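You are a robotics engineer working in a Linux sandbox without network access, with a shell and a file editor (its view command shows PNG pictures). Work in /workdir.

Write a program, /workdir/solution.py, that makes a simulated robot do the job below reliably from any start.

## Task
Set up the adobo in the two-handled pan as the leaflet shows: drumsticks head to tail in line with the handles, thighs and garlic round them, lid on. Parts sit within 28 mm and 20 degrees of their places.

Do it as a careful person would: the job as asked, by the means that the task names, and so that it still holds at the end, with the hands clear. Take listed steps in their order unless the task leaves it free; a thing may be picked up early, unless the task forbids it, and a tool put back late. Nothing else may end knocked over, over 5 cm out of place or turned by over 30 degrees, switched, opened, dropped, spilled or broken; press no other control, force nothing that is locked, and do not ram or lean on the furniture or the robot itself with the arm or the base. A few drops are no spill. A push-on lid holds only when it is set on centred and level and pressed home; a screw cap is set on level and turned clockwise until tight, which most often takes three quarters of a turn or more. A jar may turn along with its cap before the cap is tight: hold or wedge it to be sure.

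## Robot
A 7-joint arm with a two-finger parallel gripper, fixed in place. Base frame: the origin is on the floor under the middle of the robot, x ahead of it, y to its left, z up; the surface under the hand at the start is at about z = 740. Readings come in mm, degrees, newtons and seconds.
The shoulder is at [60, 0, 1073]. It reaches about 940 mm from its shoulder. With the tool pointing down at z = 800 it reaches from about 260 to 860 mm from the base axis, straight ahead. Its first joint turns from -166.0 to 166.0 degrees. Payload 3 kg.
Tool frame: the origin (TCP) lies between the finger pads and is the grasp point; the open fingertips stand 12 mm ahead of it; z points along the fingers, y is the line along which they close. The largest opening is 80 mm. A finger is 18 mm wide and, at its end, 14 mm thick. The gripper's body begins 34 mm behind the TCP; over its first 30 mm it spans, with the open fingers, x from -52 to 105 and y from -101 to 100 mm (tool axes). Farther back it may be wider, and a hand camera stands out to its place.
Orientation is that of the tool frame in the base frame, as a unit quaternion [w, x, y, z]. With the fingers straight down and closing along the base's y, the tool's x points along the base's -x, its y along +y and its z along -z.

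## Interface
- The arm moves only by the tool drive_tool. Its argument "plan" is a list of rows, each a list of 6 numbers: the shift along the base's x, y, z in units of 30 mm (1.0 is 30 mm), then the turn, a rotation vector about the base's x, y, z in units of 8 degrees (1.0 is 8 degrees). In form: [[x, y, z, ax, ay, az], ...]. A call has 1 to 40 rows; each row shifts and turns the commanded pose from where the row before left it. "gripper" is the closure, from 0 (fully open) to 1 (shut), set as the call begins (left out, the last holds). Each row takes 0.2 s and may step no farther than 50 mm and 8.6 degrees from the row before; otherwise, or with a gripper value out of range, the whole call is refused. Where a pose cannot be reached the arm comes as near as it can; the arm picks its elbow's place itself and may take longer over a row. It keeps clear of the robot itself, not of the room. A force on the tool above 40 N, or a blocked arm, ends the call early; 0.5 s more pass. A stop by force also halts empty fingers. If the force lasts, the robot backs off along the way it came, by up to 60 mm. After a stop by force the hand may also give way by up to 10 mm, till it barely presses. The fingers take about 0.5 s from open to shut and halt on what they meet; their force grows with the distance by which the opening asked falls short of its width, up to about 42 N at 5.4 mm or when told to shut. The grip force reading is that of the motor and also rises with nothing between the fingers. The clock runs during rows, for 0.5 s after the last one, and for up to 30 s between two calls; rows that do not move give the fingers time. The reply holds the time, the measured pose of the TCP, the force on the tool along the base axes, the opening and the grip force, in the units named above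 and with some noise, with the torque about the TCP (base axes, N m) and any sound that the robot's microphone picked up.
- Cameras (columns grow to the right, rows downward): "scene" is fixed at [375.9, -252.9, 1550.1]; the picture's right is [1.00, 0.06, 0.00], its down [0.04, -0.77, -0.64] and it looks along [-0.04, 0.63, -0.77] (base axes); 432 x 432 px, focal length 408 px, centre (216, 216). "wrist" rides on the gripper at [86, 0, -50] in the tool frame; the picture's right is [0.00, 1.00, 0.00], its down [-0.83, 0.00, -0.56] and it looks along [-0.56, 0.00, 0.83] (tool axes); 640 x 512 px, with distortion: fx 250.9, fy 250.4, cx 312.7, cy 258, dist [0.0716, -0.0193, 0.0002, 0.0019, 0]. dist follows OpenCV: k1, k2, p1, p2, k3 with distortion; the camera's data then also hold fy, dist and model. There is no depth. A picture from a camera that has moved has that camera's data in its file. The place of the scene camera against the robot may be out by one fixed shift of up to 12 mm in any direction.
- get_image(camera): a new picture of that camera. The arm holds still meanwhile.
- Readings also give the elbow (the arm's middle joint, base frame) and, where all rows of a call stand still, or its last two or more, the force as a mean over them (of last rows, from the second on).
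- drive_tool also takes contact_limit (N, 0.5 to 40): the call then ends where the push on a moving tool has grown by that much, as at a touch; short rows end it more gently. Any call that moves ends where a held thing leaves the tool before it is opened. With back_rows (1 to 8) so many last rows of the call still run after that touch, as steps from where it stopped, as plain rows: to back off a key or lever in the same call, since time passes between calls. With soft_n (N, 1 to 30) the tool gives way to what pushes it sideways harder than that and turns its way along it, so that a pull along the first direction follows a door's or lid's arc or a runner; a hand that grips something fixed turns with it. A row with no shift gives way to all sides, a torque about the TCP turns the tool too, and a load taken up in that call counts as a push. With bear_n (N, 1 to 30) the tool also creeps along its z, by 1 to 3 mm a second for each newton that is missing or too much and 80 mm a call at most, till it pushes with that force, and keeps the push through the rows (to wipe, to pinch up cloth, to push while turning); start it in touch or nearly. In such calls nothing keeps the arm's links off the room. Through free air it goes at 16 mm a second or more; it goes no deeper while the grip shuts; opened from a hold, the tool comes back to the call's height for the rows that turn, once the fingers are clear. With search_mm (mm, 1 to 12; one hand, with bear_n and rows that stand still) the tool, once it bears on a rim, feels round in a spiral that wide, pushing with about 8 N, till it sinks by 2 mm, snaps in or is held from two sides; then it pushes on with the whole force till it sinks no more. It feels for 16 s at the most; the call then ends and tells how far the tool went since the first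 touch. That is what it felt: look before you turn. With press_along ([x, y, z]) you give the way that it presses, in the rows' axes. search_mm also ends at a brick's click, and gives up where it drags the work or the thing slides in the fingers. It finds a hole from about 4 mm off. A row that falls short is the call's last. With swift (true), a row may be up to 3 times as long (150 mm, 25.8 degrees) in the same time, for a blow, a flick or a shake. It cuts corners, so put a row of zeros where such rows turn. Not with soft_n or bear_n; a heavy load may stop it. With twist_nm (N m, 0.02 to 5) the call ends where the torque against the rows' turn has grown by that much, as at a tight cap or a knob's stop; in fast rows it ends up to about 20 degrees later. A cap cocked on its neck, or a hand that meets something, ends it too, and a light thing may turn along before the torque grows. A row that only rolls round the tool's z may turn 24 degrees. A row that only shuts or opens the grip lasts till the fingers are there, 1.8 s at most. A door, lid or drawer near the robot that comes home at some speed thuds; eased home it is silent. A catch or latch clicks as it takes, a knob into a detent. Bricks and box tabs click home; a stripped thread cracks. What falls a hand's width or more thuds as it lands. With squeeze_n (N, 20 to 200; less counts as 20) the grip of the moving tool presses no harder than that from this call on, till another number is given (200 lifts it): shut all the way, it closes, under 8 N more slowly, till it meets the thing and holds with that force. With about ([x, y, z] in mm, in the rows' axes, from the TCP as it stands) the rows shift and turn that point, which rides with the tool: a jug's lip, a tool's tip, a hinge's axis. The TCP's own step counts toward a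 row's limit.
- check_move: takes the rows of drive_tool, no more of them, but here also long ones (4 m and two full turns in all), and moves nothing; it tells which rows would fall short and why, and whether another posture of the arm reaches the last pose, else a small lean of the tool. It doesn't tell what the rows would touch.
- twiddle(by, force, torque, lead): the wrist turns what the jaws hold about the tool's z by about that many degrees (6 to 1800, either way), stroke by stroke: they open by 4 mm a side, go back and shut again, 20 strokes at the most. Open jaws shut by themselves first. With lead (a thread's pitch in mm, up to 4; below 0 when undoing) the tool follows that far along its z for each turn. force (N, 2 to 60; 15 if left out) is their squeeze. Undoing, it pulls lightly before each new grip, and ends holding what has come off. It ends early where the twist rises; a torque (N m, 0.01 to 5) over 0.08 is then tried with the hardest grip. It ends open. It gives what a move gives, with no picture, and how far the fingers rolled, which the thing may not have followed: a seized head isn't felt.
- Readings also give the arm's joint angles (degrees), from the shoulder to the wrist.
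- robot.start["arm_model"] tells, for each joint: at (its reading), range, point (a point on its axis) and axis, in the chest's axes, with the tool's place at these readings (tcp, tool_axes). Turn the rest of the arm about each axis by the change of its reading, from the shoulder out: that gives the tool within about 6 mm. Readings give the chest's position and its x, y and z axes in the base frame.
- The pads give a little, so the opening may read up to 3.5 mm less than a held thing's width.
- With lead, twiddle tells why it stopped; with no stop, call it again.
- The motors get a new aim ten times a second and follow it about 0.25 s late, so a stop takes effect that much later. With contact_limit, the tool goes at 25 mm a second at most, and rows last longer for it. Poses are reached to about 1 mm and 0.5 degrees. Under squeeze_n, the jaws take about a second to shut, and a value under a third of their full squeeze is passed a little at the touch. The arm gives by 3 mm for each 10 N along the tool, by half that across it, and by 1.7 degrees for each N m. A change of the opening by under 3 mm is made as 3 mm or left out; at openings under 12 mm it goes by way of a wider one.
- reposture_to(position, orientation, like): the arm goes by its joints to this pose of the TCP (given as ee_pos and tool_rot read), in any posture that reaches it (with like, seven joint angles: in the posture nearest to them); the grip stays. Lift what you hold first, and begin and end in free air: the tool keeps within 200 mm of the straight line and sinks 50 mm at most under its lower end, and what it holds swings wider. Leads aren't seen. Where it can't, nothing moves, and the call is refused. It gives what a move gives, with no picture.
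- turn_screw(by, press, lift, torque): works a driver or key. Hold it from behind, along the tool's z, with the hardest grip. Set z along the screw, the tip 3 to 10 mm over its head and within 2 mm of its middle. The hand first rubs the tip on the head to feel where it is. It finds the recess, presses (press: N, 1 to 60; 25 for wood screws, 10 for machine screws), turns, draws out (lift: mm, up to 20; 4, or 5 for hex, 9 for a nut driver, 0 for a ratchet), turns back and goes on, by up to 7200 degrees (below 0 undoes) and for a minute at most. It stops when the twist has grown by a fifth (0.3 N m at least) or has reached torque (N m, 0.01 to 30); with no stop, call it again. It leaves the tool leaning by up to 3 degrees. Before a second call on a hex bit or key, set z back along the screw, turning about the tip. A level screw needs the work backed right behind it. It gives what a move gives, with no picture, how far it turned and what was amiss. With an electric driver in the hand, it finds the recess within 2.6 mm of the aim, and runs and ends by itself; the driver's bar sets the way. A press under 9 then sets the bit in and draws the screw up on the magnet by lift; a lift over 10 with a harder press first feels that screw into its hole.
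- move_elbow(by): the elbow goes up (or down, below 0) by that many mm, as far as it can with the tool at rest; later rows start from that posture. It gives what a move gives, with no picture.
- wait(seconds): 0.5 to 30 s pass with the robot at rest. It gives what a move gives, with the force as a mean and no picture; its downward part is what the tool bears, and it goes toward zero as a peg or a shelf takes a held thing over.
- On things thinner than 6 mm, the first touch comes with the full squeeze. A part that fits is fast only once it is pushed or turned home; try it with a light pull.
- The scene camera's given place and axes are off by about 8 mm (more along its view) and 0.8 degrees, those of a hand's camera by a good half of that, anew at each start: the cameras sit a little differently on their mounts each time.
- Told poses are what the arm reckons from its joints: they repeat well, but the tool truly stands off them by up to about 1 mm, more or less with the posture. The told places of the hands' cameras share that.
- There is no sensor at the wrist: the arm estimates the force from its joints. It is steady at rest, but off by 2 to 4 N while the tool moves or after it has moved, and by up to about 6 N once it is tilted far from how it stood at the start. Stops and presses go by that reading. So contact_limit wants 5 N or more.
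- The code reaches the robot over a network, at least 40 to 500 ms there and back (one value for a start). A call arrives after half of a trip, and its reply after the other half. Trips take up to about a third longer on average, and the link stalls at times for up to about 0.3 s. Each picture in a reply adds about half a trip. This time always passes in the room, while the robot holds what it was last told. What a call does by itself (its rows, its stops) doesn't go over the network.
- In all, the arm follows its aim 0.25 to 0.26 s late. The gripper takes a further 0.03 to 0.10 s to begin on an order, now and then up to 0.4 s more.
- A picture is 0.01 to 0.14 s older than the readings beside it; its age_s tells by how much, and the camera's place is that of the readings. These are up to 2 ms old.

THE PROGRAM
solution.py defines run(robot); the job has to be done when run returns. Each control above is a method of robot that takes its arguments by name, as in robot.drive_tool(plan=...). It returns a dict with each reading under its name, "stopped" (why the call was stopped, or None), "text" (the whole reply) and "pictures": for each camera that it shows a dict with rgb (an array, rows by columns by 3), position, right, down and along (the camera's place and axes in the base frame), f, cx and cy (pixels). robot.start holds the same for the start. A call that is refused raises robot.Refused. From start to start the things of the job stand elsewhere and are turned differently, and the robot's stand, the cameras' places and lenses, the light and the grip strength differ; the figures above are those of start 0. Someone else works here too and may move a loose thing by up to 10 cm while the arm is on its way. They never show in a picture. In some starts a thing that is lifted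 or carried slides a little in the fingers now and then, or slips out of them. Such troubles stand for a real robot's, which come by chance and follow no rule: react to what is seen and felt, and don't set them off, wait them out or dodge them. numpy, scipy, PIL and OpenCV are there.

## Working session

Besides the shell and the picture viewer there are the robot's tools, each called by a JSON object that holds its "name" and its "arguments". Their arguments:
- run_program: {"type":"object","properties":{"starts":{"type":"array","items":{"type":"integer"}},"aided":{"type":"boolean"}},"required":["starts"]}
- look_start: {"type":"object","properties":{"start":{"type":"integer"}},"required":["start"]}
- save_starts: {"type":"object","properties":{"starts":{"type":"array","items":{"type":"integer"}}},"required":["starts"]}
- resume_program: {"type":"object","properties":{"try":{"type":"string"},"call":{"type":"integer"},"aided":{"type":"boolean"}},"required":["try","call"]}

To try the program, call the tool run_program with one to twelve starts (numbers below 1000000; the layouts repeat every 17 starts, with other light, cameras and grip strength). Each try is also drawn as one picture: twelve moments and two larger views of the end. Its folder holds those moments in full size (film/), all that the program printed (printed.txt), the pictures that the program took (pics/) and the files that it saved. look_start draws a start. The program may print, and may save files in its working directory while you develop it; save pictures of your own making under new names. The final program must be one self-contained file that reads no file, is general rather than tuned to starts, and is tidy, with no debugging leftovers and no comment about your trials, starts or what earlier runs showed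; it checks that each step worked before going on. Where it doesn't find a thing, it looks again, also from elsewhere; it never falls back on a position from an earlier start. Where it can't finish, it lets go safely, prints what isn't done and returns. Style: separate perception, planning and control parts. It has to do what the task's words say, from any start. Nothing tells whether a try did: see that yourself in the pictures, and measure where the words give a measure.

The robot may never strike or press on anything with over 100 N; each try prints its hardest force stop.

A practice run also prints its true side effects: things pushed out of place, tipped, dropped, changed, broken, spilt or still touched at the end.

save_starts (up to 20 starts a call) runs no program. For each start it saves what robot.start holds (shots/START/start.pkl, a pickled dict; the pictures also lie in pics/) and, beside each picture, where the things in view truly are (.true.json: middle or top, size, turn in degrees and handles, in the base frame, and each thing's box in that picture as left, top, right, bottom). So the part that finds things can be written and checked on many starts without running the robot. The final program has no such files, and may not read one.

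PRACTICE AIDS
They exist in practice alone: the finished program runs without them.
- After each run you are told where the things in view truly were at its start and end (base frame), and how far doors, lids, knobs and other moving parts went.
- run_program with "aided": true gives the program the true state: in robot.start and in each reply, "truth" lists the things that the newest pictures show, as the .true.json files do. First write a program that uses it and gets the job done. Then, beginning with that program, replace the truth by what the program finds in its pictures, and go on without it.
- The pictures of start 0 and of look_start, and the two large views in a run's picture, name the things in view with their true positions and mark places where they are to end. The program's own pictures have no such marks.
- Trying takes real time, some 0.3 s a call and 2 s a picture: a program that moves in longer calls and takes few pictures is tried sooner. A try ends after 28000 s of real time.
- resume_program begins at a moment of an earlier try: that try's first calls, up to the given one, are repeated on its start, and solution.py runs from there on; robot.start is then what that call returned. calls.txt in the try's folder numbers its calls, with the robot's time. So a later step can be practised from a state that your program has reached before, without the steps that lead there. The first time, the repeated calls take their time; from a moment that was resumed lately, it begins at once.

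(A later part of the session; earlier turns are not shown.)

```bash
cd /workdir; cat src/35_cookware.py src/40_pieces.py
```

```text
# ======================================================================================
# Perception: the pan, the lid and where the food lies
# ======================================================================================

def _slopes(shade, blur):
    """Slopes of lightness and of tint in a picture of log brightness, as complex numbers."""
    channels = cv2.GaussianBlur(np.dstack([shade.mean(-1), 2 * (shade[..., 0] - shade[..., 2])]), (0, 0), blur)
    return np.gradient(channels, axis=1) + 1j * np.gradient(channels, axis=0)


def _edges(shade, blur, faint):
    """Edges as complex numbers: the angle is twice the edge's normal, and the length nears 1 where
    the slope is well over `faint`."""
    slope = _slopes(shade, blur)
    return (slope ** 2).sum(-1) / ((np.abs(slope) ** 2).sum(-1) + faint ** 2)


def _crest_edges(view, blur):
    """The edges in a picture, thinned to their crests, as the two parts of such complex numbers."""
    slope = _slopes(np.log(view.rgb.astype(np.float32) + 12), blur)
    power = (np.abs(slope) ** 2).sum(-1)
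    edges = (slope ** 2).sum(-1) / (0.5 * power + cv2.GaussianBlur(power, (0, 0), 2.2 * blur) + 0.012 ** 2)
    return np.dstack([edges.real, edges.imag]).astype(np.float32)


def _edge_along(view, edges, points, runs):
    """How clearly the picture shows an edge at the points that runs the given way."""
    found, seen = view.sample(points, edges)
    run = (view.project(points + runs) - view.project(points)) @ (1, 1j)
    return -(found @ (1, 1j) * np.exp(-2j * np.angle(run))).real * seen


def _narrow_down(merit, p, axes, pivot, rounds):
    """Random search for the best place and axis of a round thing, from several starts at once. The axes swing
    about a point `pivot` behind the place; each round is (tries, spread of the shift and of the swing, how many go on)."""
    random = np.random.default_rng(0)
    for tries, shift, swing, keep in rounds:
        steps = random.normal(size=(len(p), tries, 6))
        steps[:, 0] = 0.0
        swung = unit(axes[:, None] + swing * steps[..., 3:])
        shifted = p[:, None] + shift * steps[..., :3] + pivot * (swung - axes[:, None])
        merits = merit(shifted.reshape(-1, 3), swung.reshape(-1, 3)).reshape(len(p), tries)
        best = np.argsort(-merits.max(1))[:keep]
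        p, axes = (tried[best, merits.argmax(1)[best]] for tried in (shifted, swung))
    return p[0], axes[0]


def _edge_field(view, grid, z, blur=0.8):
    """Edges of the view laid on a level plane, and which cells are seen."""
    shade = np.log(cv2.GaussianBlur(view.rgb.astype(np.float32), (0, 0), 0.8) + 12)
    flat, seen = view.sample(grid.points(z), shade)
    return seen * _edges(flat, blur, 0.03 * np.sqrt(grid.cell * 0.8 / blur)), seen


def _ring_scores(view, grid, z, radii):
    """For each cell, how much of a level ring round it shows as an edge (0 to 1)."""
    edges, seen = _edge_field(view, grid, z)
    reach = int(max(radii) / grid.cell) + 2
    x, y = np.meshgrid(*[np.arange(-reach, reach + 1.0)] * 2)
    ring = sum(np.maximum(0, 1 - np.abs(np.hypot(x, y) - radius / grid.cell)) for radius in radii)
    ring /= ring.sum()
    shown = fftconvolve(edges, ring * np.exp(-2j * np.arctan2(y, x)), "same").real
    return shown / np.maximum(fftconvolve(seen, ring, "same"), 0.5)


def _best_cell(grid, scores, within=np.inf):
    """Middle of the highest peak that lies `within` mm of the grid's centre, and its height."""
    scores = np.where(grid.distance_to(grid.centre) <= within, scores, 0.0)
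    best = np.unravel_index(scores.argmax(), scores.shape)
    near = grid.distance_to((grid.x[best], grid.y[best])) <= 3 * grid.cell
    weights = near * np.maximum(scores - 0.8 * scores[best], 0) + 1e-12 * near
    return np.array([np.average(grid.x, weights=weights), np.average(grid.y, weights=weights), 0.0]), scores[best]


def _rim_scores(view, grid):
    return _ring_scores(view, grid, RIM_Z, (PAN_INNER_RADIUS, PAN_OUTER_RADIUS))


def _lid_scores(view, grid, foot_z):
    return (0.6 * _ring_scores(view, grid, foot_z + LID_FLANGE, (LID_RADIUS - 10.0, LID_RADIUS))
            + 0.4 * _ring_scores(view, grid, foot_z + LID_HEIGHT - 1.0, (KNOB_RADIUS,)))


def _spot(views, scorer, least):
    grid = Grid(SHOULDER, 1080.0, 3.0)
    centre, score = _best_cell(grid, np.max([scorer(view, grid) for view in views], 0))
    return centre if score > least else None


def spot_pan(views):
    """Rough place of the pan in any of the views, or None."""
    return _spot(views, _rim_scores, 0.6)


def spot_lid(views):
    """Rough place of the lid on the table in any of the views, or None."""
    return _spot(views, lambda view, grid: _lid_scores(view, grid, TABLE_Z), 0.55)


def spot_food(views, pan_centre):
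    """Places that look like mottled orange things on a white ground, the likeliest first."""
    grid = Grid(pan_centre, 700.0, 3.0)
    total = np.zeros(grid.x.shape)
    for view in views:
        rgb = cv2.GaussianBlur(view.rgb.astype(np.float32), (0, 0), 0.7)
        shade = np.log(rgb.mean(-1) + 12)
        mottle = cv2.blur(np.abs(shade - cv2.GaussianBlur(shade, (0, 0), 2.0)), (5, 5))
        orange = cv2.erode((warmth(rgb) > 0.15).astype(np.float32), disc(2))
        white = (np.abs(warmth(rgb)) < 0.1) & (shade > np.median(shade))
        marks, seen = view.sample(grid.points(FLOOR_Z + 20), np.dstack([orange * (mottle > 0.05), white]))
        marks = marks * seen[..., None]
        total = np.maximum(total, cv2.GaussianBlur(marks[..., 0], (0, 0), 22) * cv2.GaussianBlur(marks[..., 1], (0, 0), 22))
    total *= (grid.distance_to(SHOULDER) < 900.0) & (grid.distance_to(pan_centre) > PAN_OUTER_RADIUS)
    places = []
    while len(places) < 3 and total.max() > 1e-3:
        places.append(_best_cell(grid, total)[0])
        total *= grid.distance_to(places[-1]) > 220.0
    return places


def locate_rim(views, near):
    """Centre of the pan's rim within 130 mm of a point, or None."""
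    grid = Grid(near, 290.0, 1.25)
    centre, score = _best_cell(grid, np.mean([_rim_scores(view, grid) for view in views], 0), 130.0)
    return centre if score > 0.4 else None


def pan_has_moved(view, pan):
    """Whether a picture from low over the pan shows its rim somewhere else than it was."""
    grid = Grid(pan.p, 290.0, 1.25)
    scores = _rim_scores(view, grid)
    return _best_cell(grid, scores, 130.0)[1] > _best_cell(grid, scores, 5.0)[1] + 0.1


def locate_lid(views, near, foot_z):
    """Centre of a level lid whose foot is at that height, within 130 mm of a point, or None."""
    grid = Grid(near, 290.0, 1.25)
    centre, score = _best_cell(grid, np.mean([_lid_scores(view, grid, foot_z) for view in views], 0), 130.0)
    return centre if score > 0.5 else None


def locate_leaning_lid(views, near):
    """The frame of a lid that may lean on something, within 200 mm of a point: first the knob is looked
    for at every height, then the rim round it. The origin is the middle of its foot. None if there is none."""
    def merit(blur):
        edges = [_crest_edges(view, blur) for view in views]

        def shown(knobs, axes):
            R = axes_round(axes).transpose(0, 2, 1)
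            return np.mean([_edge_along(view, image, knobs[:, None] + points @ R, runs @ R).mean(1)
                            for view, image in zip(views, edges)], 0)
        return shown

    rings = ((KNOB_RADIUS, 0.0, 15), (LID_RADIUS, LID_FLANGE + 1.0 - LID_HEIGHT, 9), (LID_RADIUS - 10.0, LID_FLANGE + 1.0 - LID_HEIGHT, 9))
    points = np.array([radius * heading(angle) + z * UP for radius, z, step in rings for angle in range(0, 360, step)])
    runs = unit(np.cross(UP, points))
    grid = Grid(near, 230.0, 1.25)
    knobs = [at_height(_best_cell(grid, np.mean([_ring_scores(view, grid, z, (KNOB_RADIUS,)) for view in views], 0), 200.0)[0], z)
             for z in np.arange(TABLE_Z - 4.0, RIM_Z + 10.0, 4.0) + LID_HEIGHT]
    slopes = Grid((0.0, 0.0), 0.7, 0.05).points(1.0).reshape(-1, 3)
    axes = unit(slopes[np.hypot(slopes[:, 0], slopes[:, 1]) <= 0.7])
    rough, fine = merit(2.2), merit(1.0)
    axes = np.array([axes[rough(np.tile(knob, (len(axes), 1)), axes).argmax()] for knob in knobs])
    knob, axis = _narrow_down(fine, np.array(knobs), axes, 0.0, [(60, 2.0 * 0.8 ** k, 0.02 * 0.8 ** k, 8 - k) for k in range(8)])
    return Pose(knob - (LID_HEIGHT - 1.0) * axis, axes_round(axis)) if fine(knob[None], axis[None])[0] > 0.25 else None


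def _outline_scores(grid, edges, outline, normals, centres, yaws):
    """How well an outline (complex points with their normals' angles) lies on the edges, by centre and yaw."""
    placed = centres[:, :2] @ (1, 1j) + (outline * np.exp(1j * np.radians(yaws))[:, None])[..., None]
    found = grid.lookup(edges, np.stack([placed.real, placed.imag], -1), 0.0)
    return (found * np.exp(-2j * np.radians(normals + yaws[:, None]))[..., None]).real.mean(1).T


def locate_pan(views, guess):
    """The pan's frame, with y along the handles and roughly as in the guessed frame, or None."""
    centre = locate_rim(views, guess.p)
    if centre is None:
        return None
    bar = [(x, HANDLE_REACH - 5 + edge, 90.0) for x in range(-28, 29, 4) for edge in (-5, 5)]
    legs = [(side * 37.5 + edge, y, 0.0) for side in (-1, 1) for y in range(156, 171, 3) for edge in (-5, 5)]
    x, y, normal = np.array(bar + legs).T
    yaws = yaw_of(guess.R[:, 0]) + np.arange(-90.0, 90.0, 0.5)
    grid = Grid(centre, 200.0, 1.25)
    edges = np.mean([_edge_field(view, grid, HANDLE_Z)[0] for view in views], 0)
    scores = _outline_scores(grid, edges, np.r_[x + 1j * y, -x - 1j * y], np.r_[normal, normal], centre[None], yaws)[0]
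    scores = ndimage.gaussian_filter1d(scores, 2.0, mode="wrap")
    rivals = scores[np.abs(wrap(2 * (yaws - yaws[scores.argmax()]))) > 70.0]
    if scores.max() < rivals.max() + 0.1:
        return None
    return Pose(centre, turn("z", yaws[scores.argmax()]))


def locate_tray(views, near):
    """The tray's frame, with y along its long side, if it lies within some 140 mm of a point; else None."""
    grid = Grid(near, 360.0, 1.25)
    centre, yaw, score = at_height(near, 0.0), 0.0, 0.0
    for reach, cell, swing, step in ((140.0, 7.0, 90.0, 3.0), (7.0, 1.0, 3.0, 0.25)):
        edges, seen = map(sum, zip(*(_edge_field(view, grid, TRAY_RIM_Z, 0.4 * cell + 0.6) for view in views)))
        centres, yaws = Grid(centre, reach, cell).points(0.0).reshape(-1, 3), yaw + np.arange(-swing, swing, step)
        scores = _outline_scores(grid, edges / np.maximum(seen, 1), *tray_outline(0.0, 24.0), centres, yaws)
        best = np.unravel_index(scores.argmax(), scores.shape)
        centre, yaw, score = centres[best[0]], yaws[best[1]], scores[best]
    return Pose(centre, turn("z", yaw)) if score > 0.65 else None


# ======================================================================================
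# Perception: the pieces of food
# ======================================================================================

@dataclass
class Looks:
    """What this room's light and camera make of things: the warmth of the white tray, and the
    grain on the upper side of each kind of chicken."""
    neutral: float
    patterns: dict = field(default_factory=dict)

    @classmethod
    def of_tray(cls, scan):
        colours = scan.colour[scan.in_view & (scan.height < FLOOR_Z + 7.0)]
        palest = colours[colours.min(1) >= np.percentile(colours.min(1), 80)]
        return cls(float(np.clip(np.median(warmth(palest)), -0.04, 0.08)))


class ShapeFitter:
    """Compares one shape with the heights of a scan, within the patches that have its colour.
    Many poses are handled at once, as arrays R and p."""

    def __init__(self, scan, shape, coloured):
        self.scan, self.grid, self.shape = scan, scan.grid, shape
        self.height = cv2.GaussianBlur(ndimage.median_filter(scan.height, 3), (0, 0), 0.7)
        self.patch = coloured & (self.height > FLOOR_Z + 7.0)
        distance = cv2.GaussianBlur(ndimage.distance_transform_edt(~self.patch), (0, 0), 1.0)
        self.outside = np.dstack([distance * self.grid.cell, *np.gradient(distance)[::-1]])

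    def tops(self):
        """Summits of the height map that have the shape's colour."""
        usable = self.patch & self.scan.in_view & (self.height < RIM_Z + 25.0)
        mound = cv2.GaussianBlur(np.where(usable, self.height - FLOOR_Z, 0.0), (0, 0), 3.5)
        solid = cv2.GaussianBlur((usable & self.scan.known).astype(float), (0, 0), 5.0)
        summits = (mound >= ndimage.maximum_filter(mound, footprint=disc(9))) & (mound > 17.0) & (solid > 0.3)
        cells = sorted(zip(*np.nonzero(summits)), key=lambda cell: -solid[cell])[:12]
        return [np.array([self.grid.x[cell], self.grid.y[cell], self.height[cell]]) for cell in cells]

    def _hung_from(self, top, R):
        """Where the shape's middle is in each attitude if its crown lies at that summit."""
        skin = self.shape.points[::4] @ R.transpose(0, 2, 1)
        crown = np.exp((skin[..., 2] - skin[..., 2].max(1, keepdims=True)) / 3.0)
        return top - (skin * crown[..., None]).sum(1) / crown.sum(1)[:, None] - 2.0 * UP

    def _compare(self, R, p, thinning):
        """The skin's points and normals, their weights seen from above, whether their height is known,
        how far the scanned surface lies over them, and how far and which way they leave their colour."""
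        points = self.shape.points[::thinning] @ R.transpose(0, 2, 1) + p[:, None]
        normals = self.shape.normals[::thinning] @ R.transpose(0, 2, 1)
        row, column, inside = self.grid.index(points)
        facing = np.where(normals[..., 2] > 0.2, normals[..., 2], 0.0)
        facing *= (inside & self.scan.in_view[row, column]) / facing.sum(1, keepdims=True)
        gap = (self.height[row, column] - points[..., 2]) * np.maximum(normals[..., 2], 0.2)
        return points, normals, facing, self.scan.known[row, column], gap, self.outside[row, column]

    def _match(self, R, p, thinning, slack):
        """About 1 where the scan shows the whole upper side of the shape, 0 or less where it does not."""
        points, _, facing, known, gap, outside = self._compare(R, p, thinning)
        close = np.exp(-0.5 * (gap / slack) ** 2)
        merit = np.where(known, close - (1 - close) * np.where(gap < 0, 1.0, 0.4), 0.5 * close)
        merit = np.where(outside[..., 0] > slack, np.where(gap > 3 * slack, -0.3, -1.0), merit)
        sunk = np.maximum(TABLE_Z - 1.0 - points[..., 2].min(1), 0.0)
        return (merit * facing).sum(1) - 0.03 * sunk

    def _settle(self, R, p, thinning, slack, stiffness):
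        """One Gauss-Newton step toward the scanned heights and into the patch of the right colour.
        `stiffness` holds back the turns about the shape's own axes."""
        points, normals, facing, known, gap, outside = self._compare(R, p, thinning)
        ways = np.concatenate([normals, np.dstack([outside[..., 1:], np.zeros_like(gap)])], 1)
        misses = np.concatenate([gap, -outside[..., 0]], 1)
        strays = (facing > 0) * (outside[..., 0] > 1) * facing.max(1, keepdims=True)
        weights = np.concatenate([facing * np.where(known, 1.0, 0.15), 0.5 * strays], 1)
        weights = weights / (1 + (misses / (1.5 * slack)) ** 2) ** 2
        slopes = np.concatenate([ways, np.cross(np.tile(points - p[:, None], (1, 2, 1)), ways) @ R], -1)
        weighted = (slopes * weights[..., None]).transpose(0, 2, 1)
        step = np.linalg.solve(weighted @ slopes + np.diag([0.007] * 3 + stiffness), weighted @ misses[..., None])[..., 0]
        return R @ Rotation.from_rotvec(step[:, 3:]).as_matrix(), p + step[:, :3]


def _grain(view, neutral):
    """The fine light and dark pattern of the chicken in a picture, and zero elsewhere."""
    rgb = cv2.GaussianBlur(view.rgb.astype(np.float32), (0, 0), 1.1)
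    meat = (cv2.GaussianBlur(warmth(rgb), (0, 0), 1.5) > neutral + 0.07).astype(np.float32)
    meat = cv2.erode(cv2.morphologyEx(meat, cv2.MORPH_CLOSE, disc(2)), disc(1))
    shade = np.log(rgb[..., 1] + 12)
    around = cv2.GaussianBlur(shade * meat, (0, 0), 4.0) / (cv2.GaussianBlur(meat, (0, 0), 4.0) + 1e-3)
    return ((shade - around) * meat).clip(-0.3, 0.3)


class ChickenFitter(ShapeFitter):
    """The form of a piece of chicken tells little about its roll; that comes from its grain."""

    ROLLS = {DRUMSTICK: (0, 45, -45, 93, -93, 125, -125, 180), THIGH: (0, 40, -40, 161, -161)}

    def __init__(self, scan, shape, coloured, looks):
        super().__init__(scan, shape, coloured)
        self.patterns = looks.patterns
        self.grains = [_grain(view, looks.neutral) for view in scan.views]
        self.random = np.random.default_rng(0)

    def fit(self, top):
        """The piece with its crown near that summit and how well it fits, or None."""
        angles = np.array(list(product(range(0, 360, 20), (0, 20, -20, 45, -45), self.ROLLS[self.shape])))
        R, roll = Rotation.from_euler("ZYX", angles, degrees=True).as_matrix(), angles[:, 2]
        p = self._hung_from(top, R)
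        for keep, thinning, rounds, slack in ((20, 8, 3, 7.0), (4, 3, 7, 3.5)):
            best = self._best_of_each(roll, self._match(R, p, 4, slack), keep)
            R, p, roll = R[best], p[best], roll[best]
            for _ in range(rounds):
                R, p = self._settle(R, p, thinning, slack, [1e6, 3.0, 3.0])
        match = self._match(R, p, 1, 2.5)
        rivals = [k for k in self._best_of_each(roll, match, 1) if match[k] > max(0.3, match.max() - 0.25)]
        if not rivals:
            return None
        merit, R, p = max((self._polish(R[k], p[k]) for k in rivals), key=lambda fit: fit[0])
        match = float(self._match(R[None], p[None], 1, 2.5)[0])
        return (Piece(self.shape, Pose(p, R), match), merit) if match > 0.45 else None

    def learn_pattern(self, pieces):
        """Keeps the grain of the pieces that lie right side up, unless it is known."""
        poses = [piece.pose for piece in pieces if piece.shape is self.shape and piece.tilt < 15.0 and piece.match > 0.7]
        if poses and self.shape not in self.patterns:
            grain, weight = self._grain_at(np.array([q.R for q in poses]), np.array([q.p for q in poses]))
            self.patterns[self.shape] = np.average(grain, 0, weight) * np.minimum(3 * weight.max(0), 1)

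    @staticmethod
    def _best_of_each(groups, merit, count):
        order = np.argsort(-merit)
        return np.concatenate([order[groups[order] == group][:count] for group in np.unique(groups)])

    def _polish(self, R, p):
        """Random search near a pose for the best agreement in both form and grain."""
        for spread in (1.5, 1.2, 0.8, 0.5):
            steps = np.vstack([np.zeros(6), self.random.normal(0, spread, (23, 6))])
            Rs, ps = R @ from_rotvec(steps[:, 3:] * (4.0, 1.0, 1.2)), p + steps[:, :3] * (1.0, 1.0, 0.5)
            merit = self._match(Rs, ps, 2, 2.5) + self._grain_bonus(Rs, ps) + 0.05 * (Rs[:, 2, 2] > 0.96)
            R, p = Rs[merit.argmax()], ps[merit.argmax()]
        return merit.max(), R, p

    def _grain_bonus(self, R, p):
        if self.shape not in self.patterns:
            return 0.0
        grain, weight = self._grain_at(R, p)
        expected = 0.6 * self.patterns[self.shape]
        return 0.2 * (weight * expected * (2 * grain - expected)).sum(1) / (0.4 * (expected ** 2).sum())

    def _grain_at(self, R, p):
        """The grain that the views show at the skin's points, and how squarely they see them."""
        points = self.shape.points @ R.transpose(0, 2, 1) + p[:, None]
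        total, weight = 0.0, 1e-6
        for view, grain in zip(self.scan.views, self.grains):
            values, seen = view.sample(points, grain)
            share = np.maximum(unit(np.einsum("ni,nij->nj", view.camera.p - p, R)) @ self.shape.normals.T - 0.35, 0.0) * seen
            total, weight = total + values * share, weight + share
        return total / weight, weight / len(self.grains)


class GarlicFitter(ShapeFitter):
    """A bulb is nearly round, so the way it lies comes from the edges of bulb and stem in the pictures.
    Its poses are arrays of middles `p` and of the directions in which the stem points."""

    PROFILE = np.unique(np.column_stack([np.hypot(*GARLIC.skin[:, :2].T), GARLIC.skin[:, 2]]).round(2), axis=0)
    RING = np.exp(2j * np.pi * np.arange(32) / 32)[:, None]

    def __init__(self, scan, coloured):
        super().__init__(scan, GARLIC, coloured)
        self.edges = [_crest_edges(view, 0.9) for view in scan.views]
        self.cosines = np.linspace(-1.0, 1.0, 81)
        bulb = self.PROFILE[self.PROFILE[:, 1] < 11.0]
        self.outermost = bulb[(np.column_stack([np.sqrt(1 - self.cosines ** 2), self.cosines]) @ bulb.T).argmax(1)]

    def fit(self, top):
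        """The bulb near that summit and how well it fits, or None. Most often it stands upright on a floor."""
        for search, least_match in ((self._standing, 0.46), (self._lying, 0.4)):
            p, stem = search(top)
            outline, _, match = self._cues(p[None], stem[None])[:, 0]
            if match > least_match and outline > 0.3:
                return Piece(GARLIC, Pose(p, axes_round(stem)), float(match)), match
        return None

    def _standing(self, top):
        p = np.vstack([Grid(top, 9.0, 1.0).points(floor + GARLIC.rest_height).reshape(-1, 3) for floor in (FLOOR_Z, TABLE_Z)])
        return p[self._merit(p, np.tile(UP, (len(p), 1))).argmax()], UP

    def _lying(self, top):
        stems = np.array([turn("z", yaw) @ turn("y", tilt) @ UP for yaw_count, tilt in (
            (1, 0), (6, 25), (9, 50), (12, 75), (12, 105), (6, 135)) for yaw in np.arange(yaw_count) * 360 / yaw_count])
        R = axes_round(stems)
        p = self._hung_from(top, R)
        for _ in range(3):
            R, p = self._settle(R, p, 4, 7.0, [1e6] * 3)
        return _narrow_down(self._merit, p, stems, 4.0, (
            (16, 2.5, 0.12, 16), (24, 2.0, 0.12, 8), (32, 1.5, 0.1, 5), (40, 1.0, 0.08, 3), (48, 0.7, 0.06, 2), (48, 0.5, 0.04, 1)))

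    def _merit(self, p, stems):
        downward = np.column_stack([-np.hypot(stems[:, 0], stems[:, 1]), stems[:, 2]])
        sunk = np.maximum(TABLE_Z + 1.0 - p[:, 2] - (downward @ self.PROFILE.T).min(1), 0.0)
        return np.array([1.0, 0.8, 0.5]) @ self._cues(p, stems) - 0.03 * sunk

    def _cues(self, p, stems):
        """How well the bulb's outline, the stem's edges and the heights show, for each pose."""
        shown = np.mean([[cue(view, edges, p[:, None], stems[:, None]) for cue in (self._outline_shown, self._stem_shown)]
                         for view, edges in zip(self.scan.views, self.edges)], 0)
        return np.vstack([shown, self._match(axes_round(stems), p, 3, 3.5)])

    def _outline_shown(self, view, edges, p, stem):
        sight = unit(view.camera.p - p)
        side = unit(np.cross(sight, stem + 1e-4))
        normals = self.RING.real * side + self.RING.imag * np.cross(side, sight)
        cosines = (normals * stem).sum(-1, keepdims=True)
        radius, level = (np.interp(cosines, self.cosines, column) for column in self.outermost.T)
        points = p + level * stem + radius * unit(normals - cosines * stem)
        return _edge_along(view, edges, points, np.cross(sight, normals)).mean(1)

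    def _stem_shown(self, view, edges, p, stem):
        """Counts the rim of the stem's end and its two sides, as far as the bulb does not hide them."""
        sight = unit(view.camera.p - p)
        side, facing = unit(np.cross(sight, stem + 1e-4)), (sight * stem).sum(-1)
        spokes = self.RING[::3].real * side + self.RING[::3].imag * np.cross(side, stem)
        levels, offsets = np.array(list(product((14.0, 16.5, 19.0), (3.7, -3.7)))).T[..., None]
        sides = p + levels * stem + offsets * side
        points = np.concatenate([p + 20.3 * stem + 3.5 * spokes, sides], 1)
        runs = np.concatenate([np.cross(stem, spokes), np.broadcast_to(stem, sides.shape)], 1)
        weights = np.concatenate([(facing > 0.15) | ((spokes * sight).sum(-1) > 0),
                                  np.sqrt(1 - facing ** 2) * np.ones(len(levels))], 1)
        from_bulb = points - (p - 4.0 * stem)
        weights *= ((from_bulb * sight).sum(-1) > 0) | (np.linalg.norm(np.cross(from_bulb, sight), axis=-1) > 18.5)
        return ((_edge_along(view, edges, points, runs) - 0.1) * weights).sum(1) / spokes.shape[1]


def find_pieces(scan, looks):
    """The pieces that a scan shows, the surest first."""
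    tint = cv2.GaussianBlur(warmth(scan.colour), (0, 0), 1.0) - looks.neutral
    chicken = [ChickenFitter(scan, shape, ndimage.binary_closing(tint > 0.075, disc(2)), looks) for shape in (DRUMSTICK, THIGH)]
    fits = filter(None, (fitter.fit(top) for fitter in (*chicken, GarlicFitter(scan, tint < 0.11)) for top in fitter.tops()))
    pieces = []
    for piece, _ in sorted(fits, key=lambda fit: -fit[1] * len(fit[0].shape.points)):
        if all(max(piece.overlap(other), other.overlap(piece)) < 0.2 for other in pieces):
            pieces.append(piece)
    for fitter in chicken:
        fitter.learn_pattern(pieces)
    return pieces
```

```bash
cd /workdir; cat src/45_scene.py src/50_viewplan.py src/55_plan.py
```

```text
def still_in_place(view, piece):
    """Whether a picture from close by shows the piece's outline where the piece is thought to be."""
    points, normals = piece.pose.apply(piece.shape.skin), piece.shape.skin_normals @ piece.pose.R.T
    sights = points - view.camera.p
    grazed = np.flatnonzero(np.abs((sights * normals).sum(1)) < 0.06 * np.linalg.norm(sights, axis=1))
    grazed = grazed[np.unique(np.rint(view.project(points[grazed]) / 4), axis=0, return_index=True)[1]]
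    outward = (view.project(points[grazed] + normals[grazed]) - view.project(points[grazed])) @ (1, 1j)
    edges = _edges(np.log(view.rgb.astype(np.float32) + 12), 2.0, 0.012)
    shifts = Grid((0.0, 0.0), 12.0, 1.0)
    found, seen = view.sample(points[grazed] + shifts.points(0.0).reshape(-1, 1, 3),
                              np.dstack([edges.real, edges.imag]).astype(np.float32))
    agreement = (found @ (1, 1j) * np.exp(-2j * np.angle(outward))).real * seen
    scores = (agreement.sum(1) / np.maximum(seen.sum(1), 0.3 * len(grazed))).reshape(shifts.x.shape)
    return _best_cell(shifts, scores, 3.5)[1] > max(0.42, scores.max() - 0.05)


def _pan_points():
    """Points on the pan's wall and handles, in its own frame."""
    ring = np.array([heading(angle) for angle in np.arange(0.0, 360.0, 1.5)])
    levels = [(np.interp(z, (FLOOR_Z, RIM_Z), (PAN_FLOOR_RADIUS, PAN_INNER_RADIUS)), z)
              for z in np.linspace(FLOOR_Z, RIM_Z, 12)] + [(PAN_OUTER_RADIUS, RIM_Z)]
    handles = [(x, side * y, HANDLE_Z + 6.0) for x in range(-42, 43, 6) for side in (-1, 1)
               for y in np.linspace(PAN_OUTER_RADIUS, HANDLE_REACH, 6)]
    return np.vstack([radius * ring + z * UP for radius, z in levels] + [handles])


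def _tray_points():
    """Points on the tray's rim, in its own frame."""
    rings = [(tray_outline(inset, 3.0)[0], z) for inset, z in ((0.0, TRAY_RIM_Z), (4.5, TRAY_RIM_Z), (8.5, FLOOR_Z + 6.0))]
    return np.vstack([np.column_stack([ring.real, ring.imag, np.full(len(ring), z)]) for ring, z in rings])


class Scene:
    """What is known of the table: the pan, the tray, the pieces of food and whatever else stands up from it."""

    PAN_POINTS = _pan_points()
    TRAY_POINTS = _tray_points()

    def __init__(self, pan, tray):
        self.pan, self.tray = pan, tray
        self.looks = None
        self.pieces = []
        self.others = np.zeros((0, 3))

    def in_pan(self, point):
        return level_distance(point, self.pan.p) < PAN_OUTER_RADIUS

    def on_tray(self, point):
        return bool((np.abs(self.tray.inverse().apply(point)[:2]) < np.array(TRAY_SIZE) / 2).all())

    def floor_under(self, point):
        return FLOOR_Z if self.in_pan(point) or self.on_tray(point) else TABLE_Z

    def move_tray(self, tray):
        """Takes a new place for the tray; what lay on it has to be seen anew if that is another one."""
        if level_distance(tray.p, self.tray.p) > 5.0 or abs(tray.R[:, 0] @ self.tray.R[:, 1]) > 0.04:
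            self.pieces = [piece for piece in self.pieces if not self.on_tray(piece.pose.p)]
            self.tray = tray

    def move_pan(self, pan):
        """Takes a new place for the pan; what lay in it has to be seen anew."""
        self.pieces = [piece for piece in self.pieces if not self.in_pan(piece.pose.p)]
        self.pan = pan

    def absorb(self, views, centre):
        """Replaces what is known of the pan's inside, or of the table round `centre`, by a new scan."""
        scan = Scan(views, centre, self.pan)
        self.looks = self.looks or Looks.of_tray(scan)
        found = find_pieces(scan, self.looks)

        def shown(piece):
            if self.in_pan(piece.pose.p) != self.in_pan(centre):
                return False
            return scan.grid.lookup(scan.in_view, piece.points, False).mean() > 0.85

        fresh = [piece.settled(self.floor_under(piece.pose.p)) for piece in found if shown(piece)]
        self.pieces = fresh + [old for old in self.pieces if not shown(old) and all(old.overlap(p) < 0.1 for p in fresh)]
        self._note_others(scan, found)

    def _note_others(self, scan, pieces):
        """Keeps the tall things of a scan that are neither the pan nor a known piece."""
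        tall = ndimage.binary_opening(scan.known & (scan.height > TRAY_RIM_Z + 9.0), disc(2))
        tall &= np.abs(scan.grid.distance_to(self.pan.p) - PAN_INNER_RADIUS) > 25.0
        for piece in pieces + self.pieces:
            tall &= ~ndimage.binary_dilation(np.isfinite(scan.grid.top_of(piece.points)), disc(10))
        kept = self.others[~scan.grid.lookup(scan.in_view, self.others, False)]
        self.others = np.vstack([kept, scan.grid.points(scan.height)[::3, ::3][tall[::3, ::3]]])

    def forget(self, piece):
        self.pieces = [other for other in self.pieces if other is not piece]

    def obstacles(self, near, without, reach=190.0):
        """Points of everything but one piece that lie within `reach` of a place."""
        points = np.vstack([self.pan.apply(self.PAN_POINTS), self.tray.apply(self.TRAY_POINTS), self.others]
                           + [piece.points for piece in self.pieces if piece is not without])
        return points[(np.linalg.norm(points[:, :2] - near[:2], axis=1) < reach) & (points[:, 2] > FLOOR_Z + 4.0)]

    def pan_mates(self, piece):
        """The other pieces in the pan, the nearest first."""
        others = [other for other in self.pieces if other is not piece and self.in_pan(other.pose.p)]
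        return sorted(others, key=lambda other: level_distance(other.pose.p, piece.pose.p))

    def filled(self):
        """The piece in each slot that surely has one."""
        return {slot: piece for slot, piece in product(LEAFLET, self.pieces)
                if piece.shape is slot.shape and slot.misfit(piece, self.pan) < 0.95}

    def missing(self):
        """The shapes of which fewer pieces are known than the leaflet shows."""
        return [shape for shape in SHAPES
                if sum(piece.shape is shape for piece in self.pieces) < sum(slot.shape is shape for slot in LEAFLET)]


# ======================================================================================
# Planning: where to look from and what the arm reaches
# ======================================================================================

SURVEY_BEARINGS = ((-10.0, 35.0, 80.0), (120.0, 58.0, 12.0, -50.0, -90.0))
SCAN_HEIGHT = 315.0


def survey_pose(bearing):
    return Pose(SHOULDER + 490.0 * heading(bearing) + 1080.0 * UP, hand_axes(bearing, -5.0))


def viewpoint(target, height=310.0, offset=(0.0, 0.0), yaw_offset=0.0, slant=0.0):
    """Tool pose that shows the target in the part of the picture that the fingers leave free.
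    The camera stands `height` over the floor of the pan and `offset` ahead of and beside its usual
    place; `yaw_offset` and `slant` swing it round the target."""
    bearing, reach = azimuth(target), level_distance(target, SHOULDER)
    stand = float(np.clip(reach, 370.0, 550.0))
    lean = from_rotvec(-np.degrees(np.arctan2(reach - stand, height)) * heading(bearing + 90))
    axes = lean @ hand_axes(bearing + yaw_offset, slant - 26.0)
    camera = (SHOULDER + (stand + offset[0]) * heading(bearing) + offset[1] * heading(bearing + 90)
              - height * np.tan(np.radians(slant)) * heading(bearing + yaw_offset))
    return Pose(at_height(camera, FLOOR_Z + height) - axes @ CAMERA_IN_TOOL, axes)


def scan_viewpoints(target, height=SCAN_HEIGHT, yaw_offset=0.0):
    """Three views side by side, for stereo."""
    return [viewpoint(target, height, height * np.array(offset), yaw_offset)
            for offset in ((-0.11, 0.0), (0.13, -0.14), (0.13, 0.14))]


def calibration_viewpoints(target):
    """Views of one spot that differ in turn and tilt, as the camera's calibration needs."""
    target = SHOULDER + min(level_distance(target, SHOULDER), 600.0) * heading(azimuth(target))
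    return [viewpoint(target, 260.0, (-20.0, 0.0), yaw_offset, 24.0) for yaw_offset in (80.0, -60.0)]


def wrist_angles(pose):
    """How far the wrist is from the shoulder, and how far it is bent from the line of the forearm."""
    upper_arm, forearm, fingers = 326.6, 392.7, pose.R[:, 2]
    flange = pose.p - 207.0 * fingers - (SHOULDER + SHOULDER_Z * UP)
    outward = flange - (flange @ fingers) * fingers
    wrist = flange - 88.0 * outward / np.linalg.norm(outward)
    span = np.linalg.norm(wrist)
    fold = np.arccos(np.clip((forearm ** 2 + span ** 2 - upper_arm ** 2) / (2 * forearm * span), -1, 1))
    forearm_lean = 77.9 + np.degrees(np.arcsin(wrist[2] / span) - fold)
    finger_lean = np.degrees(np.arctan2(fingers @ heading(yaw_of(wrist)), -fingers[2]))
    return span, forearm_lean - finger_lean


def in_reach(pose):
    """Whether the arm gets there with its wrist clear of its stops and of the stretched pose."""
    span, bend = wrist_angles(pose)
    least_bend = -12.0 if pose.R[2, 2] < -0.999 else 12.0
    return span < 706.0 and bend > least_bend and abs(wrist_twist(hand_angles(pose)[0], pose.p)) < 145.0


def search_places(scene, last_seen):
    """Yields scans in which to look for a lost piece, as (place, height, turn of the camera): first the
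    tray and the pan, then these once more from elsewhere, then the table round them."""
    def nearest_first(scans):
        return sorted(scans, key=lambda scan: level_distance(scan[0], last_seen))

    centres = (scene.tray.p, scene.pan.p)
    yield from nearest_first((centre, SCAN_HEIGHT, 0.0) for centre in centres)
    yield from nearest_first([(scene.tray.apply((0.0, y, 0.0)), 260.0, 0.0) for y in (-85.0, 85.0)]
                             + [(scene.pan.p, SCAN_HEIGHT, 50.0)])
    seen = list(centres)
    ring = [(centre + 270.0 * heading(azimuth(centre) + angle), SCAN_HEIGHT, 0.0)
            for centre in centres for angle in range(30, 360, 60)]
    for scan in nearest_first(ring):
        if 250.0 < level_distance(scan[0], SHOULDER) < 880.0 and min(level_distance(scan[0], place) for place in seen) > 170.0:
            seen.append(scan[0])
            yield scan


# ======================================================================================
# Planning: how to take a piece and how to let it go
# ======================================================================================

FINGER_HALF_WIDTH = 9.0
FINGER_TIP = 12.0
RELEASE_GAP = 3.5                   # each finger moves this far off a piece to let it go
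CLEAR_Z = RIM_Z + 12.0              # nothing that the hand passes over is higher
BODY_CORNERS = np.array([(x, side * y, z) for side in (-1, 1) for x, y, z in (
    (-22, 101, -34), (22, 101, -34), (-32, 101, -64), (32, 101, -64), (-32, 101, -95), (32, 101, -95),
    (106, 22, -34), (106, 22, -75), (-52, 45, -48), (-60, 45, -200))], float)


def _finger_thickness(z):
    return np.interp(z, (-22.0, -6.0), (26.5, 14.0))


def _finger_corners(opening):
    return np.array([(x, side * (opening / 2 + _finger_thickness(z)), z) for side in (-1, 1)
                     for x in (-FINGER_HALF_WIDTH, FINGER_HALF_WIDTH) for z in (FINGER_TIP, -22.0)])


def _finger_clearance(points, opening):
    """Least distance from the fingers to points in the tool frame, over the last axis but one."""
    x, y, z = np.abs(points[..., 0]), np.abs(points[..., 1]) - opening / 2, points[..., 2]
    return np.maximum.reduce([x - FINGER_HALF_WIDTH, -y - RELEASE_GAP, y - _finger_thickness(z),
                              z - FINGER_TIP]).min(-1, initial=99.0)


def _body_clearance(points):
    """The same for the hand's body, its camera, and the bracket and plug between them."""
    x, y, z = points[..., 0], np.abs(points[..., 1]), points[..., 2]
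    palm = np.maximum.reduce([np.abs(x) - np.interp(z, (-64.0, -34.0), (32.0, 22.0)), y - 101.0, z + 34.0])
    camera = np.maximum.reduce([np.abs(x - 86.0) - 20.0, y - 22.0, z + 34.0])
    between = np.maximum.reduce([np.abs(x - 10.0) - 62.0, y - 45.0, z + 48.0])
    return np.minimum.reduce([palm, camera, between]).min(-1, initial=99.0)


def _finger_height(pose, opening):
    return pose.apply(_finger_corners(opening))[:, 2].min() - FLOOR_Z


def _body_height(pose):
    return pose.apply(BODY_CORNERS)[:, 2].min() - TRAY_RIM_Z


def _tightness(clearance):
    """Cost of passing this close to something."""
    return 0.4 * np.maximum(4.0 - clearance, 0.0) ** 2


def _failure_cost(pose, failures):
    """Keeps the hand from doing again just what has gone wrong."""
    return sum(3.0 for failed in failures
               if np.linalg.norm(failed.p - pose.p) < 5.0 and abs(failed.R[:, 1] @ pose.R[:, 1]) > 0.99)


@dataclass
class Grip:
    pose: Pose                      # of the tool as the fingers begin to close
    opening: float
    width: float                    # of the piece between the pads
    held: Pose                      # of the piece in the tool frame, once the fingers have closed
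    cost: float


@dataclass
class Transfer:
    """The hand's poses for moving one piece. `route` leads from the grip to over the release."""
    piece: Piece
    grip: Grip
    hover: Pose
    route: list
    release: Pose
    cost: float


def backed_off(pose):
    return pose.shifted(-30.0 * pose.R[:, 2])


def _square_yaw(piece):
    """The hand's yaw at which the pads lie flat on the piece."""
    return yaw_of(piece.pose.R[:, 2 if piece.shape.standing else 0]) + piece.shape.grip_skew * piece.pose.R[2, 2]


def has_room(scene, piece, place):
    """Whether the upright hand could take the piece by its middle if it lay at that place."""
    middle = at_height(place + piece.pose.R @ piece.shape.balance, FLOOR_Z + 21.0)
    around = scene.obstacles(middle, piece, 130.0) - middle
    turned = (around @ hand_axes(_square_yaw(piece) + skew) for skew in range(0, 360, 30 if piece.shape.standing else 180))
    return any(min(_finger_clearance(points, 64.0), _body_clearance(points)) > 3.0 for points in turned)


class GripFinder:
    """Finds where the fingers go on one piece. `worst_risk` bounds the part of a grip's cost that stands
    for a hold off the balance point, on slanting faces, by the very tips or with no room for the fingers."""

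    def __init__(self, scene, piece, worst_risk, failures):
        self.piece, self.worst_risk, self.failures = piece, worst_risk, failures
        self.skin = piece.points
        self.skin_normals = piece.shape.normals @ piece.pose.R.T
        self.balance = piece.pose.apply(piece.shape.balance)
        self.around = np.vstack([scene.obstacles(piece.pose.p, piece)[::2], self.skin[::4]])
        self.beside = scene.obstacles(piece.pose.p, piece, 110.0)

    def best_grip(self, R):
        """The best grip with the hand in this attitude, or None."""
        skin, normals, beside = (self.skin - self.balance) @ R, self.skin_normals @ R, (self.beside - self.balance) @ R
        best = None
        for x in (0, 4, -4) if self.piece.shape.standing else sorted(range(-64, 65, 4), key=abs):
            if (x / 14.0) ** 2 > min(self.worst_risk, best.cost if best else np.inf):
                break
            slab = np.abs(skin[:, 0] - x) < FINGER_HALF_WIDTH
            lane = beside[np.abs(beside[:, 0] - x) < FINGER_HALF_WIDTH + 2.0]
            for z in skin[slab, 2].mean() - np.array([1.0, 4.0, 7.0, 10.0, 13.0]) if slab.sum() > 50 else ():
                best = self._try_grip(R, x, z, skin[slab], normals[slab], lane, best.cost if best else np.inf) or best
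        return best

    def may_suit(self, R):
        """A quick test of whether the arm and the table allow this attitude at all."""
        pose = Pose(self.balance + 8.0 * UP, R)
        return _body_height(pose) > 0.0 and in_reach(pose)

    def _try_grip(self, R, x, z, skin, normals, lane, to_beat):
        """A grip with the TCP at x and z from the piece's balance point, if it costs less than `to_beat`."""
        padded = skin[:, 2] - z < FINGER_TIP - 3.0
        lane = lane[lane[:, 2] - z < FINGER_TIP + 2.0]
        risk, faces, gaps = (x / 14.0) ** 2, [], []
        if padded.sum() < 20:
            return None
        for side in (1, -1):
            out = np.where(padded, side * skin[:, 1], -np.inf)
            touch = out > out.max() - 1.0
            normal = normals[touch].mean(0)
            slant = np.degrees(np.arctan2(np.hypot(normal[0], min(normal[2], 0.0)), side * normal[1]))
            near_tip = max(skin[touch, 2].mean() - z - 3.0, 0.0)
            outer = lane[side * lane[:, 1] > out.max() - 3.0]
            room = (side * outer[:, 1] - _finger_thickness(outer[:, 2] - z)).min(initial=99.0) - out.max()
            risk += (slant / 16.0) ** 2 + (near_tip / 4.0) ** 2 + _tightness(room / 2)
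            if slant > 32.0 or room < -2.0 or risk > self.worst_risk:
                return None
            faces.append(side * out.max())
            gaps.append(float(np.clip(room / 2, 1.5, 8.0)))
        width, middle = faces[0] - faces[1], (faces[0] + faces[1]) / 2
        opening = width + sum(gaps)
        pose = Pose(self.balance + R @ (x, middle + (gaps[0] - gaps[1]) / 2, z), R)
        cost = risk + _failure_cost(pose, self.failures)
        if cost >= to_beat or opening > FULL_OPENING or min(_finger_height(pose, opening), _body_height(pose)) < 2.0:
            return None
        clearance = _body_clearance(pose.inverse().apply(self.around))
        cost += _tightness(clearance)
        if clearance < 1.0 or cost >= to_beat or not in_reach(pose):
            return None
        return Grip(pose, opening, width, self._held(Pose(self.balance + R @ (x, middle, z), R)), cost)

    def _held(self, closed):
        """The piece in the tool frame; the closing pads turn a long piece a little toward square."""
        skew = np.clip(wrap(2 * (hand_angles(closed)[0] - _square_yaw(self.piece))) / 2, -14.0, 14.0)
        squared = turn("z", 0.0 if self.piece.shape.standing else -skew / 2)
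        return Pose(closed.p, squared @ closed.R).inverse() @ self.piece.pose


class TransferPlanner:
    """Searches grips and releases for one piece, the cheapest first.

    `aims` are the places where it may be set down, as (cost, point, yaw or None). There the hand may take
    any of the LEANS (pitch, roll) that leaves the piece within `worst_tilt` of right side up."""

    SKEWS = (0, 7, -7, 14, -14)
    LEANS = tuple(product((0, 10, -10, 20, -20, 30, -30), (0, 5, -5, 10, -10, 16, -16)))
    DROPS = np.array([1.5, 4, 7, 10, 13, 16, 19, 22, 25, 28, 31, 34, 37, 40, 44, 48, 52])
    FALL_COST = 0.1

    def __init__(self, scene, piece, aims, worst_tilt, worst_risk, failures):
        self.scene, self.piece, self.aims, self.worst_tilt, self.failures = scene, piece, aims, worst_tilt, failures
        self.finder = GripFinder(scene, piece, worst_risk, failures)
        self.around_aims = [scene.obstacles(point, piece, 150.0) for _, point, _ in aims]
        self.lean_axes = np.array([hand_axes(0.0, *lean) for lean in self.LEANS])
        hanging = np.array([-_body_height(Pose((FLOOR_Z + 25.0) * UP, axes)) for axes in self.lean_axes])
        self.awkwardness = 0.02 * np.abs(self.LEANS).sum(1) + 0.1 * np.maximum(hanging, 0.0)

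    def best(self, to_beat=np.inf):
        """The best of a few good transfers, or None if none costs less than `to_beat`."""
        best, found = None, 0
        for bound, grip in islice(self._grips(), 60 if self.aims else 0):
            if found >= 8 or bound > to_beat:
                break
            release, cost = self._release(grip)
            found += release is not None
            if grip.cost + cost < to_beat:
                to_beat = grip.cost + cost
                best = Transfer(self.piece, grip, self._hover(grip), self._route(grip, release), release, to_beat)
        return best

    def _lean_costs(self, up):
        """For each of the leans, the cost of letting go with the piece's top along `up` of the tool."""
        tilts = np.degrees(np.arccos((self.lean_axes[:, 2] @ up).clip(-1, 1)))
        return np.where(tilts <= self.worst_tilt, self._tilt_costs(tilts) + self.awkwardness, np.inf)

    def _tilt_costs(self, tilts):
        return 0.08 * tilts

    def _grips(self):
        """Yields the best grip for each attitude of the hand, with a lower bound of the whole cost, rising."""
        standing, square_yaw, attitudes = self.piece.shape.standing, _square_yaw(self.piece), []
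        for skew, side, pitch, roll in product(range(0, 180, 15) if standing else self.SKEWS, (0, 180),
                                               (0, 10, -10, 20, -20, 32, -32, 45, -45), (0, 7, -7, 13, -13, 19, -19)):
            yaw = square_yaw + skew + side
            R = hand_axes(yaw, pitch, roll)
            own = (0.05 * abs(pitch) + 0.12 * abs(roll) + (0.0 if standing else 0.1 * abs(skew))
                   + 0.002 * abs(wrist_twist(yaw, self.piece.pose.p)))
            attitudes.append((own + self._lean_costs(R.T @ self.piece.pose.R[:, 2]).min(), own, R))
        waiting = []
        for bound, own, R in sorted(attitudes, key=lambda attitude: attitude[0]) + [(np.inf, 0.0, None)]:
            while waiting and waiting[0][0] <= bound:
                yield waiting.pop(0)
            if bound == np.inf:
                return
            grip = self.finder.best_grip(R) if self.finder.may_suit(R) else None
            if grip:
                waiting.append((bound + grip.cost, replace(grip, cost=grip.cost + own)))
                waiting.sort(key=lambda entry: entry[0])

    def _release_options(self, grip):
        """Ways to let go, as (least cost, number of the aim, the hand's yaw, its axes at zero yaw)."""
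        lean_costs, options = self._lean_costs(grip.held.R[:, 2]), []
        any_yaw = np.arange(0, 360, 15) + yaw_of(self.scene.pan.R[:, 0])
        for lean, (index, (aim_cost, point, yaw)) in product(np.argsort(lean_costs)[:14], enumerate(self.aims)):
            axes = self.lean_axes[lean]
            yaws = any_yaw if yaw is None else np.array([yaw - yaw_of(axes @ grip.held.R[:, 0])])
            costs = lean_costs[lean] + aim_cost + 0.002 * np.abs(wrist_twist(yaws, point))
            options += [(cost, index, hand_yaw, axes) for cost, hand_yaw in zip(costs, yaws)]
        return options

    def _release(self, grip):
        """The best pose to let go in, or None, and its cost."""
        best, best_cost = None, np.inf
        for cost, index, hand_yaw, axes in sorted(self._release_options(grip), key=lambda option: option[0])[:500]:
            if cost >= best_cost:
                break
            pose, extra = self._lowest_release(grip, turn("z", hand_yaw) @ axes, index)
            if cost + extra < best_cost:
                best, best_cost = pose, cost + extra
        return best, best_cost

    def _lowest_release(self, grip, R, index):
        """The pose at which to let go over an aim, as low as the hand stays clear, and its cost."""
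        shape, around = self.piece.shape, self.around_aims[index]
        piece = Pose(self.aims[index][1], R @ grip.held.R)
        piece = piece.raised_to(FLOOR_Z - (shape.points @ piece.R[2]).min())
        tool = piece @ grip.held.inverse()
        room = shape.room(piece.inverse().apply(around)) if in_reach(tool) else -np.inf
        if room < -3.0:
            return None, np.inf
        opening = grip.width + 2 * RELEASE_GAP
        local = tool.inverse().apply(around)
        lifts = self.DROPS[:, None, None] * R[2]
        fingers = _finger_clearance(local[np.abs(local[:, :2]).max(1) < 75.0] - lifts, opening)
        body = _body_clearance(local[local[:, 2] < -15.0][::2] - lifts)
        floor = min(_finger_height(tool, opening), _body_height(tool)) + self.DROPS
        fall = self.DROPS + piece.apply(shape.balance)[2] - FLOOR_Z - shape.rest_height - shape.balance[2]
        costs = self.FALL_COST * fall + _tightness(fingers) + _tightness(body) + _tightness(floor) + 0.3 * _tightness(room)
        costs[np.minimum.reduce([fingers, body, floor]) < 1.0] = np.inf
        tool = tool.shifted(self.DROPS[costs.argmin()] * UP)
        return tool, costs.min() + _failure_cost(tool, self.failures)

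    @staticmethod
    def _hover(grip):
        near, hand = backed_off(grip.pose), np.vstack([BODY_CORNERS, _finger_corners(grip.opening)])
        return near.raised_to(max(near.p[2], CLEAR_Z - (hand @ near.R[2]).min()))

    def _route(self, grip, release):
        """Out along the fingers, up until hand and piece clear the rim in every attitude on the way, and across."""
        loaded = np.vstack([BODY_CORNERS, _finger_corners(grip.opening), grip.held.apply(self.piece.shape.points)])
        swing = [hand_axes(*angles) for angles in np.linspace(hand_angles(grip.pose), hand_angles(release), 7)]
        z = CLEAR_Z + 10.0 - min((loaded @ R[2]).min() for R in swing)
        near = backed_off(grip.pose)
        return [near, near.raised_to(max(z, near.p[2])), release.raised_to(max(z, release.p[2] + 25.0))]


class RightingPlanner(TransferPlanner):
    """Sets a piece down as nearly right side up as the hand can turn it."""

    LEANS = tuple(product(range(-60, 61, 15), (0, 15, -15, 25, -25, 35, -35, 45, -45)))
    FALL_COST = 0.2
    TIPPING_POINTS = {DRUMSTICK: 60.0, THIGH: 80.0, GARLIC: 40.0}

    def _tilt_costs(self, tilts):
        return 0.15 * tilts + np.interp(tilts - self.TIPPING_POINTS[self.piece.shape], (-20.0, 15.0), (0.0, 20.0))


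class ShiftPlanner(TransferPlanner):
    """Moves a piece aside without turning it and barely off the floor, so that a poor hold will do."""

    SKEWS = (0, 14, -14, 30, -30, 45, -45, 60, -60, 75, -75, 90)

    def _lean_costs(self, up):
        return np.zeros(1)

    def _release_options(self, grip):
        return [(cost, index, 0.0, grip.pose.R) for index, (cost, _, _) in enumerate(self.aims)]

    def _route(self, grip, release):
        around = self.scene.obstacles((grip.pose.p + release.p) / 2, self.piece, 300.0)
        places = np.linspace(grip.pose.p, release.p, int(level_distance(grip.pose.p, release.p) / 8.0) + 2)[1:]
        for z in max(grip.pose.p[2], release.p[2]) + np.array([2.0, 8.0, 16.0, 28.0, 42.0]):
            if all(self._passes(grip, (around - at_height(place, z)) @ release.R) for place in places):
                return [grip.pose.raised_to(z), release.raised_to(z)]
        return super()._route(grip, release)

    def _passes(self, grip, points):
        return (min(_finger_clearance(points, grip.width), _body_clearance(points)) > 0.0
                and self.piece.shape.room(grip.held.inverse().apply(points)) > -2.0)
```

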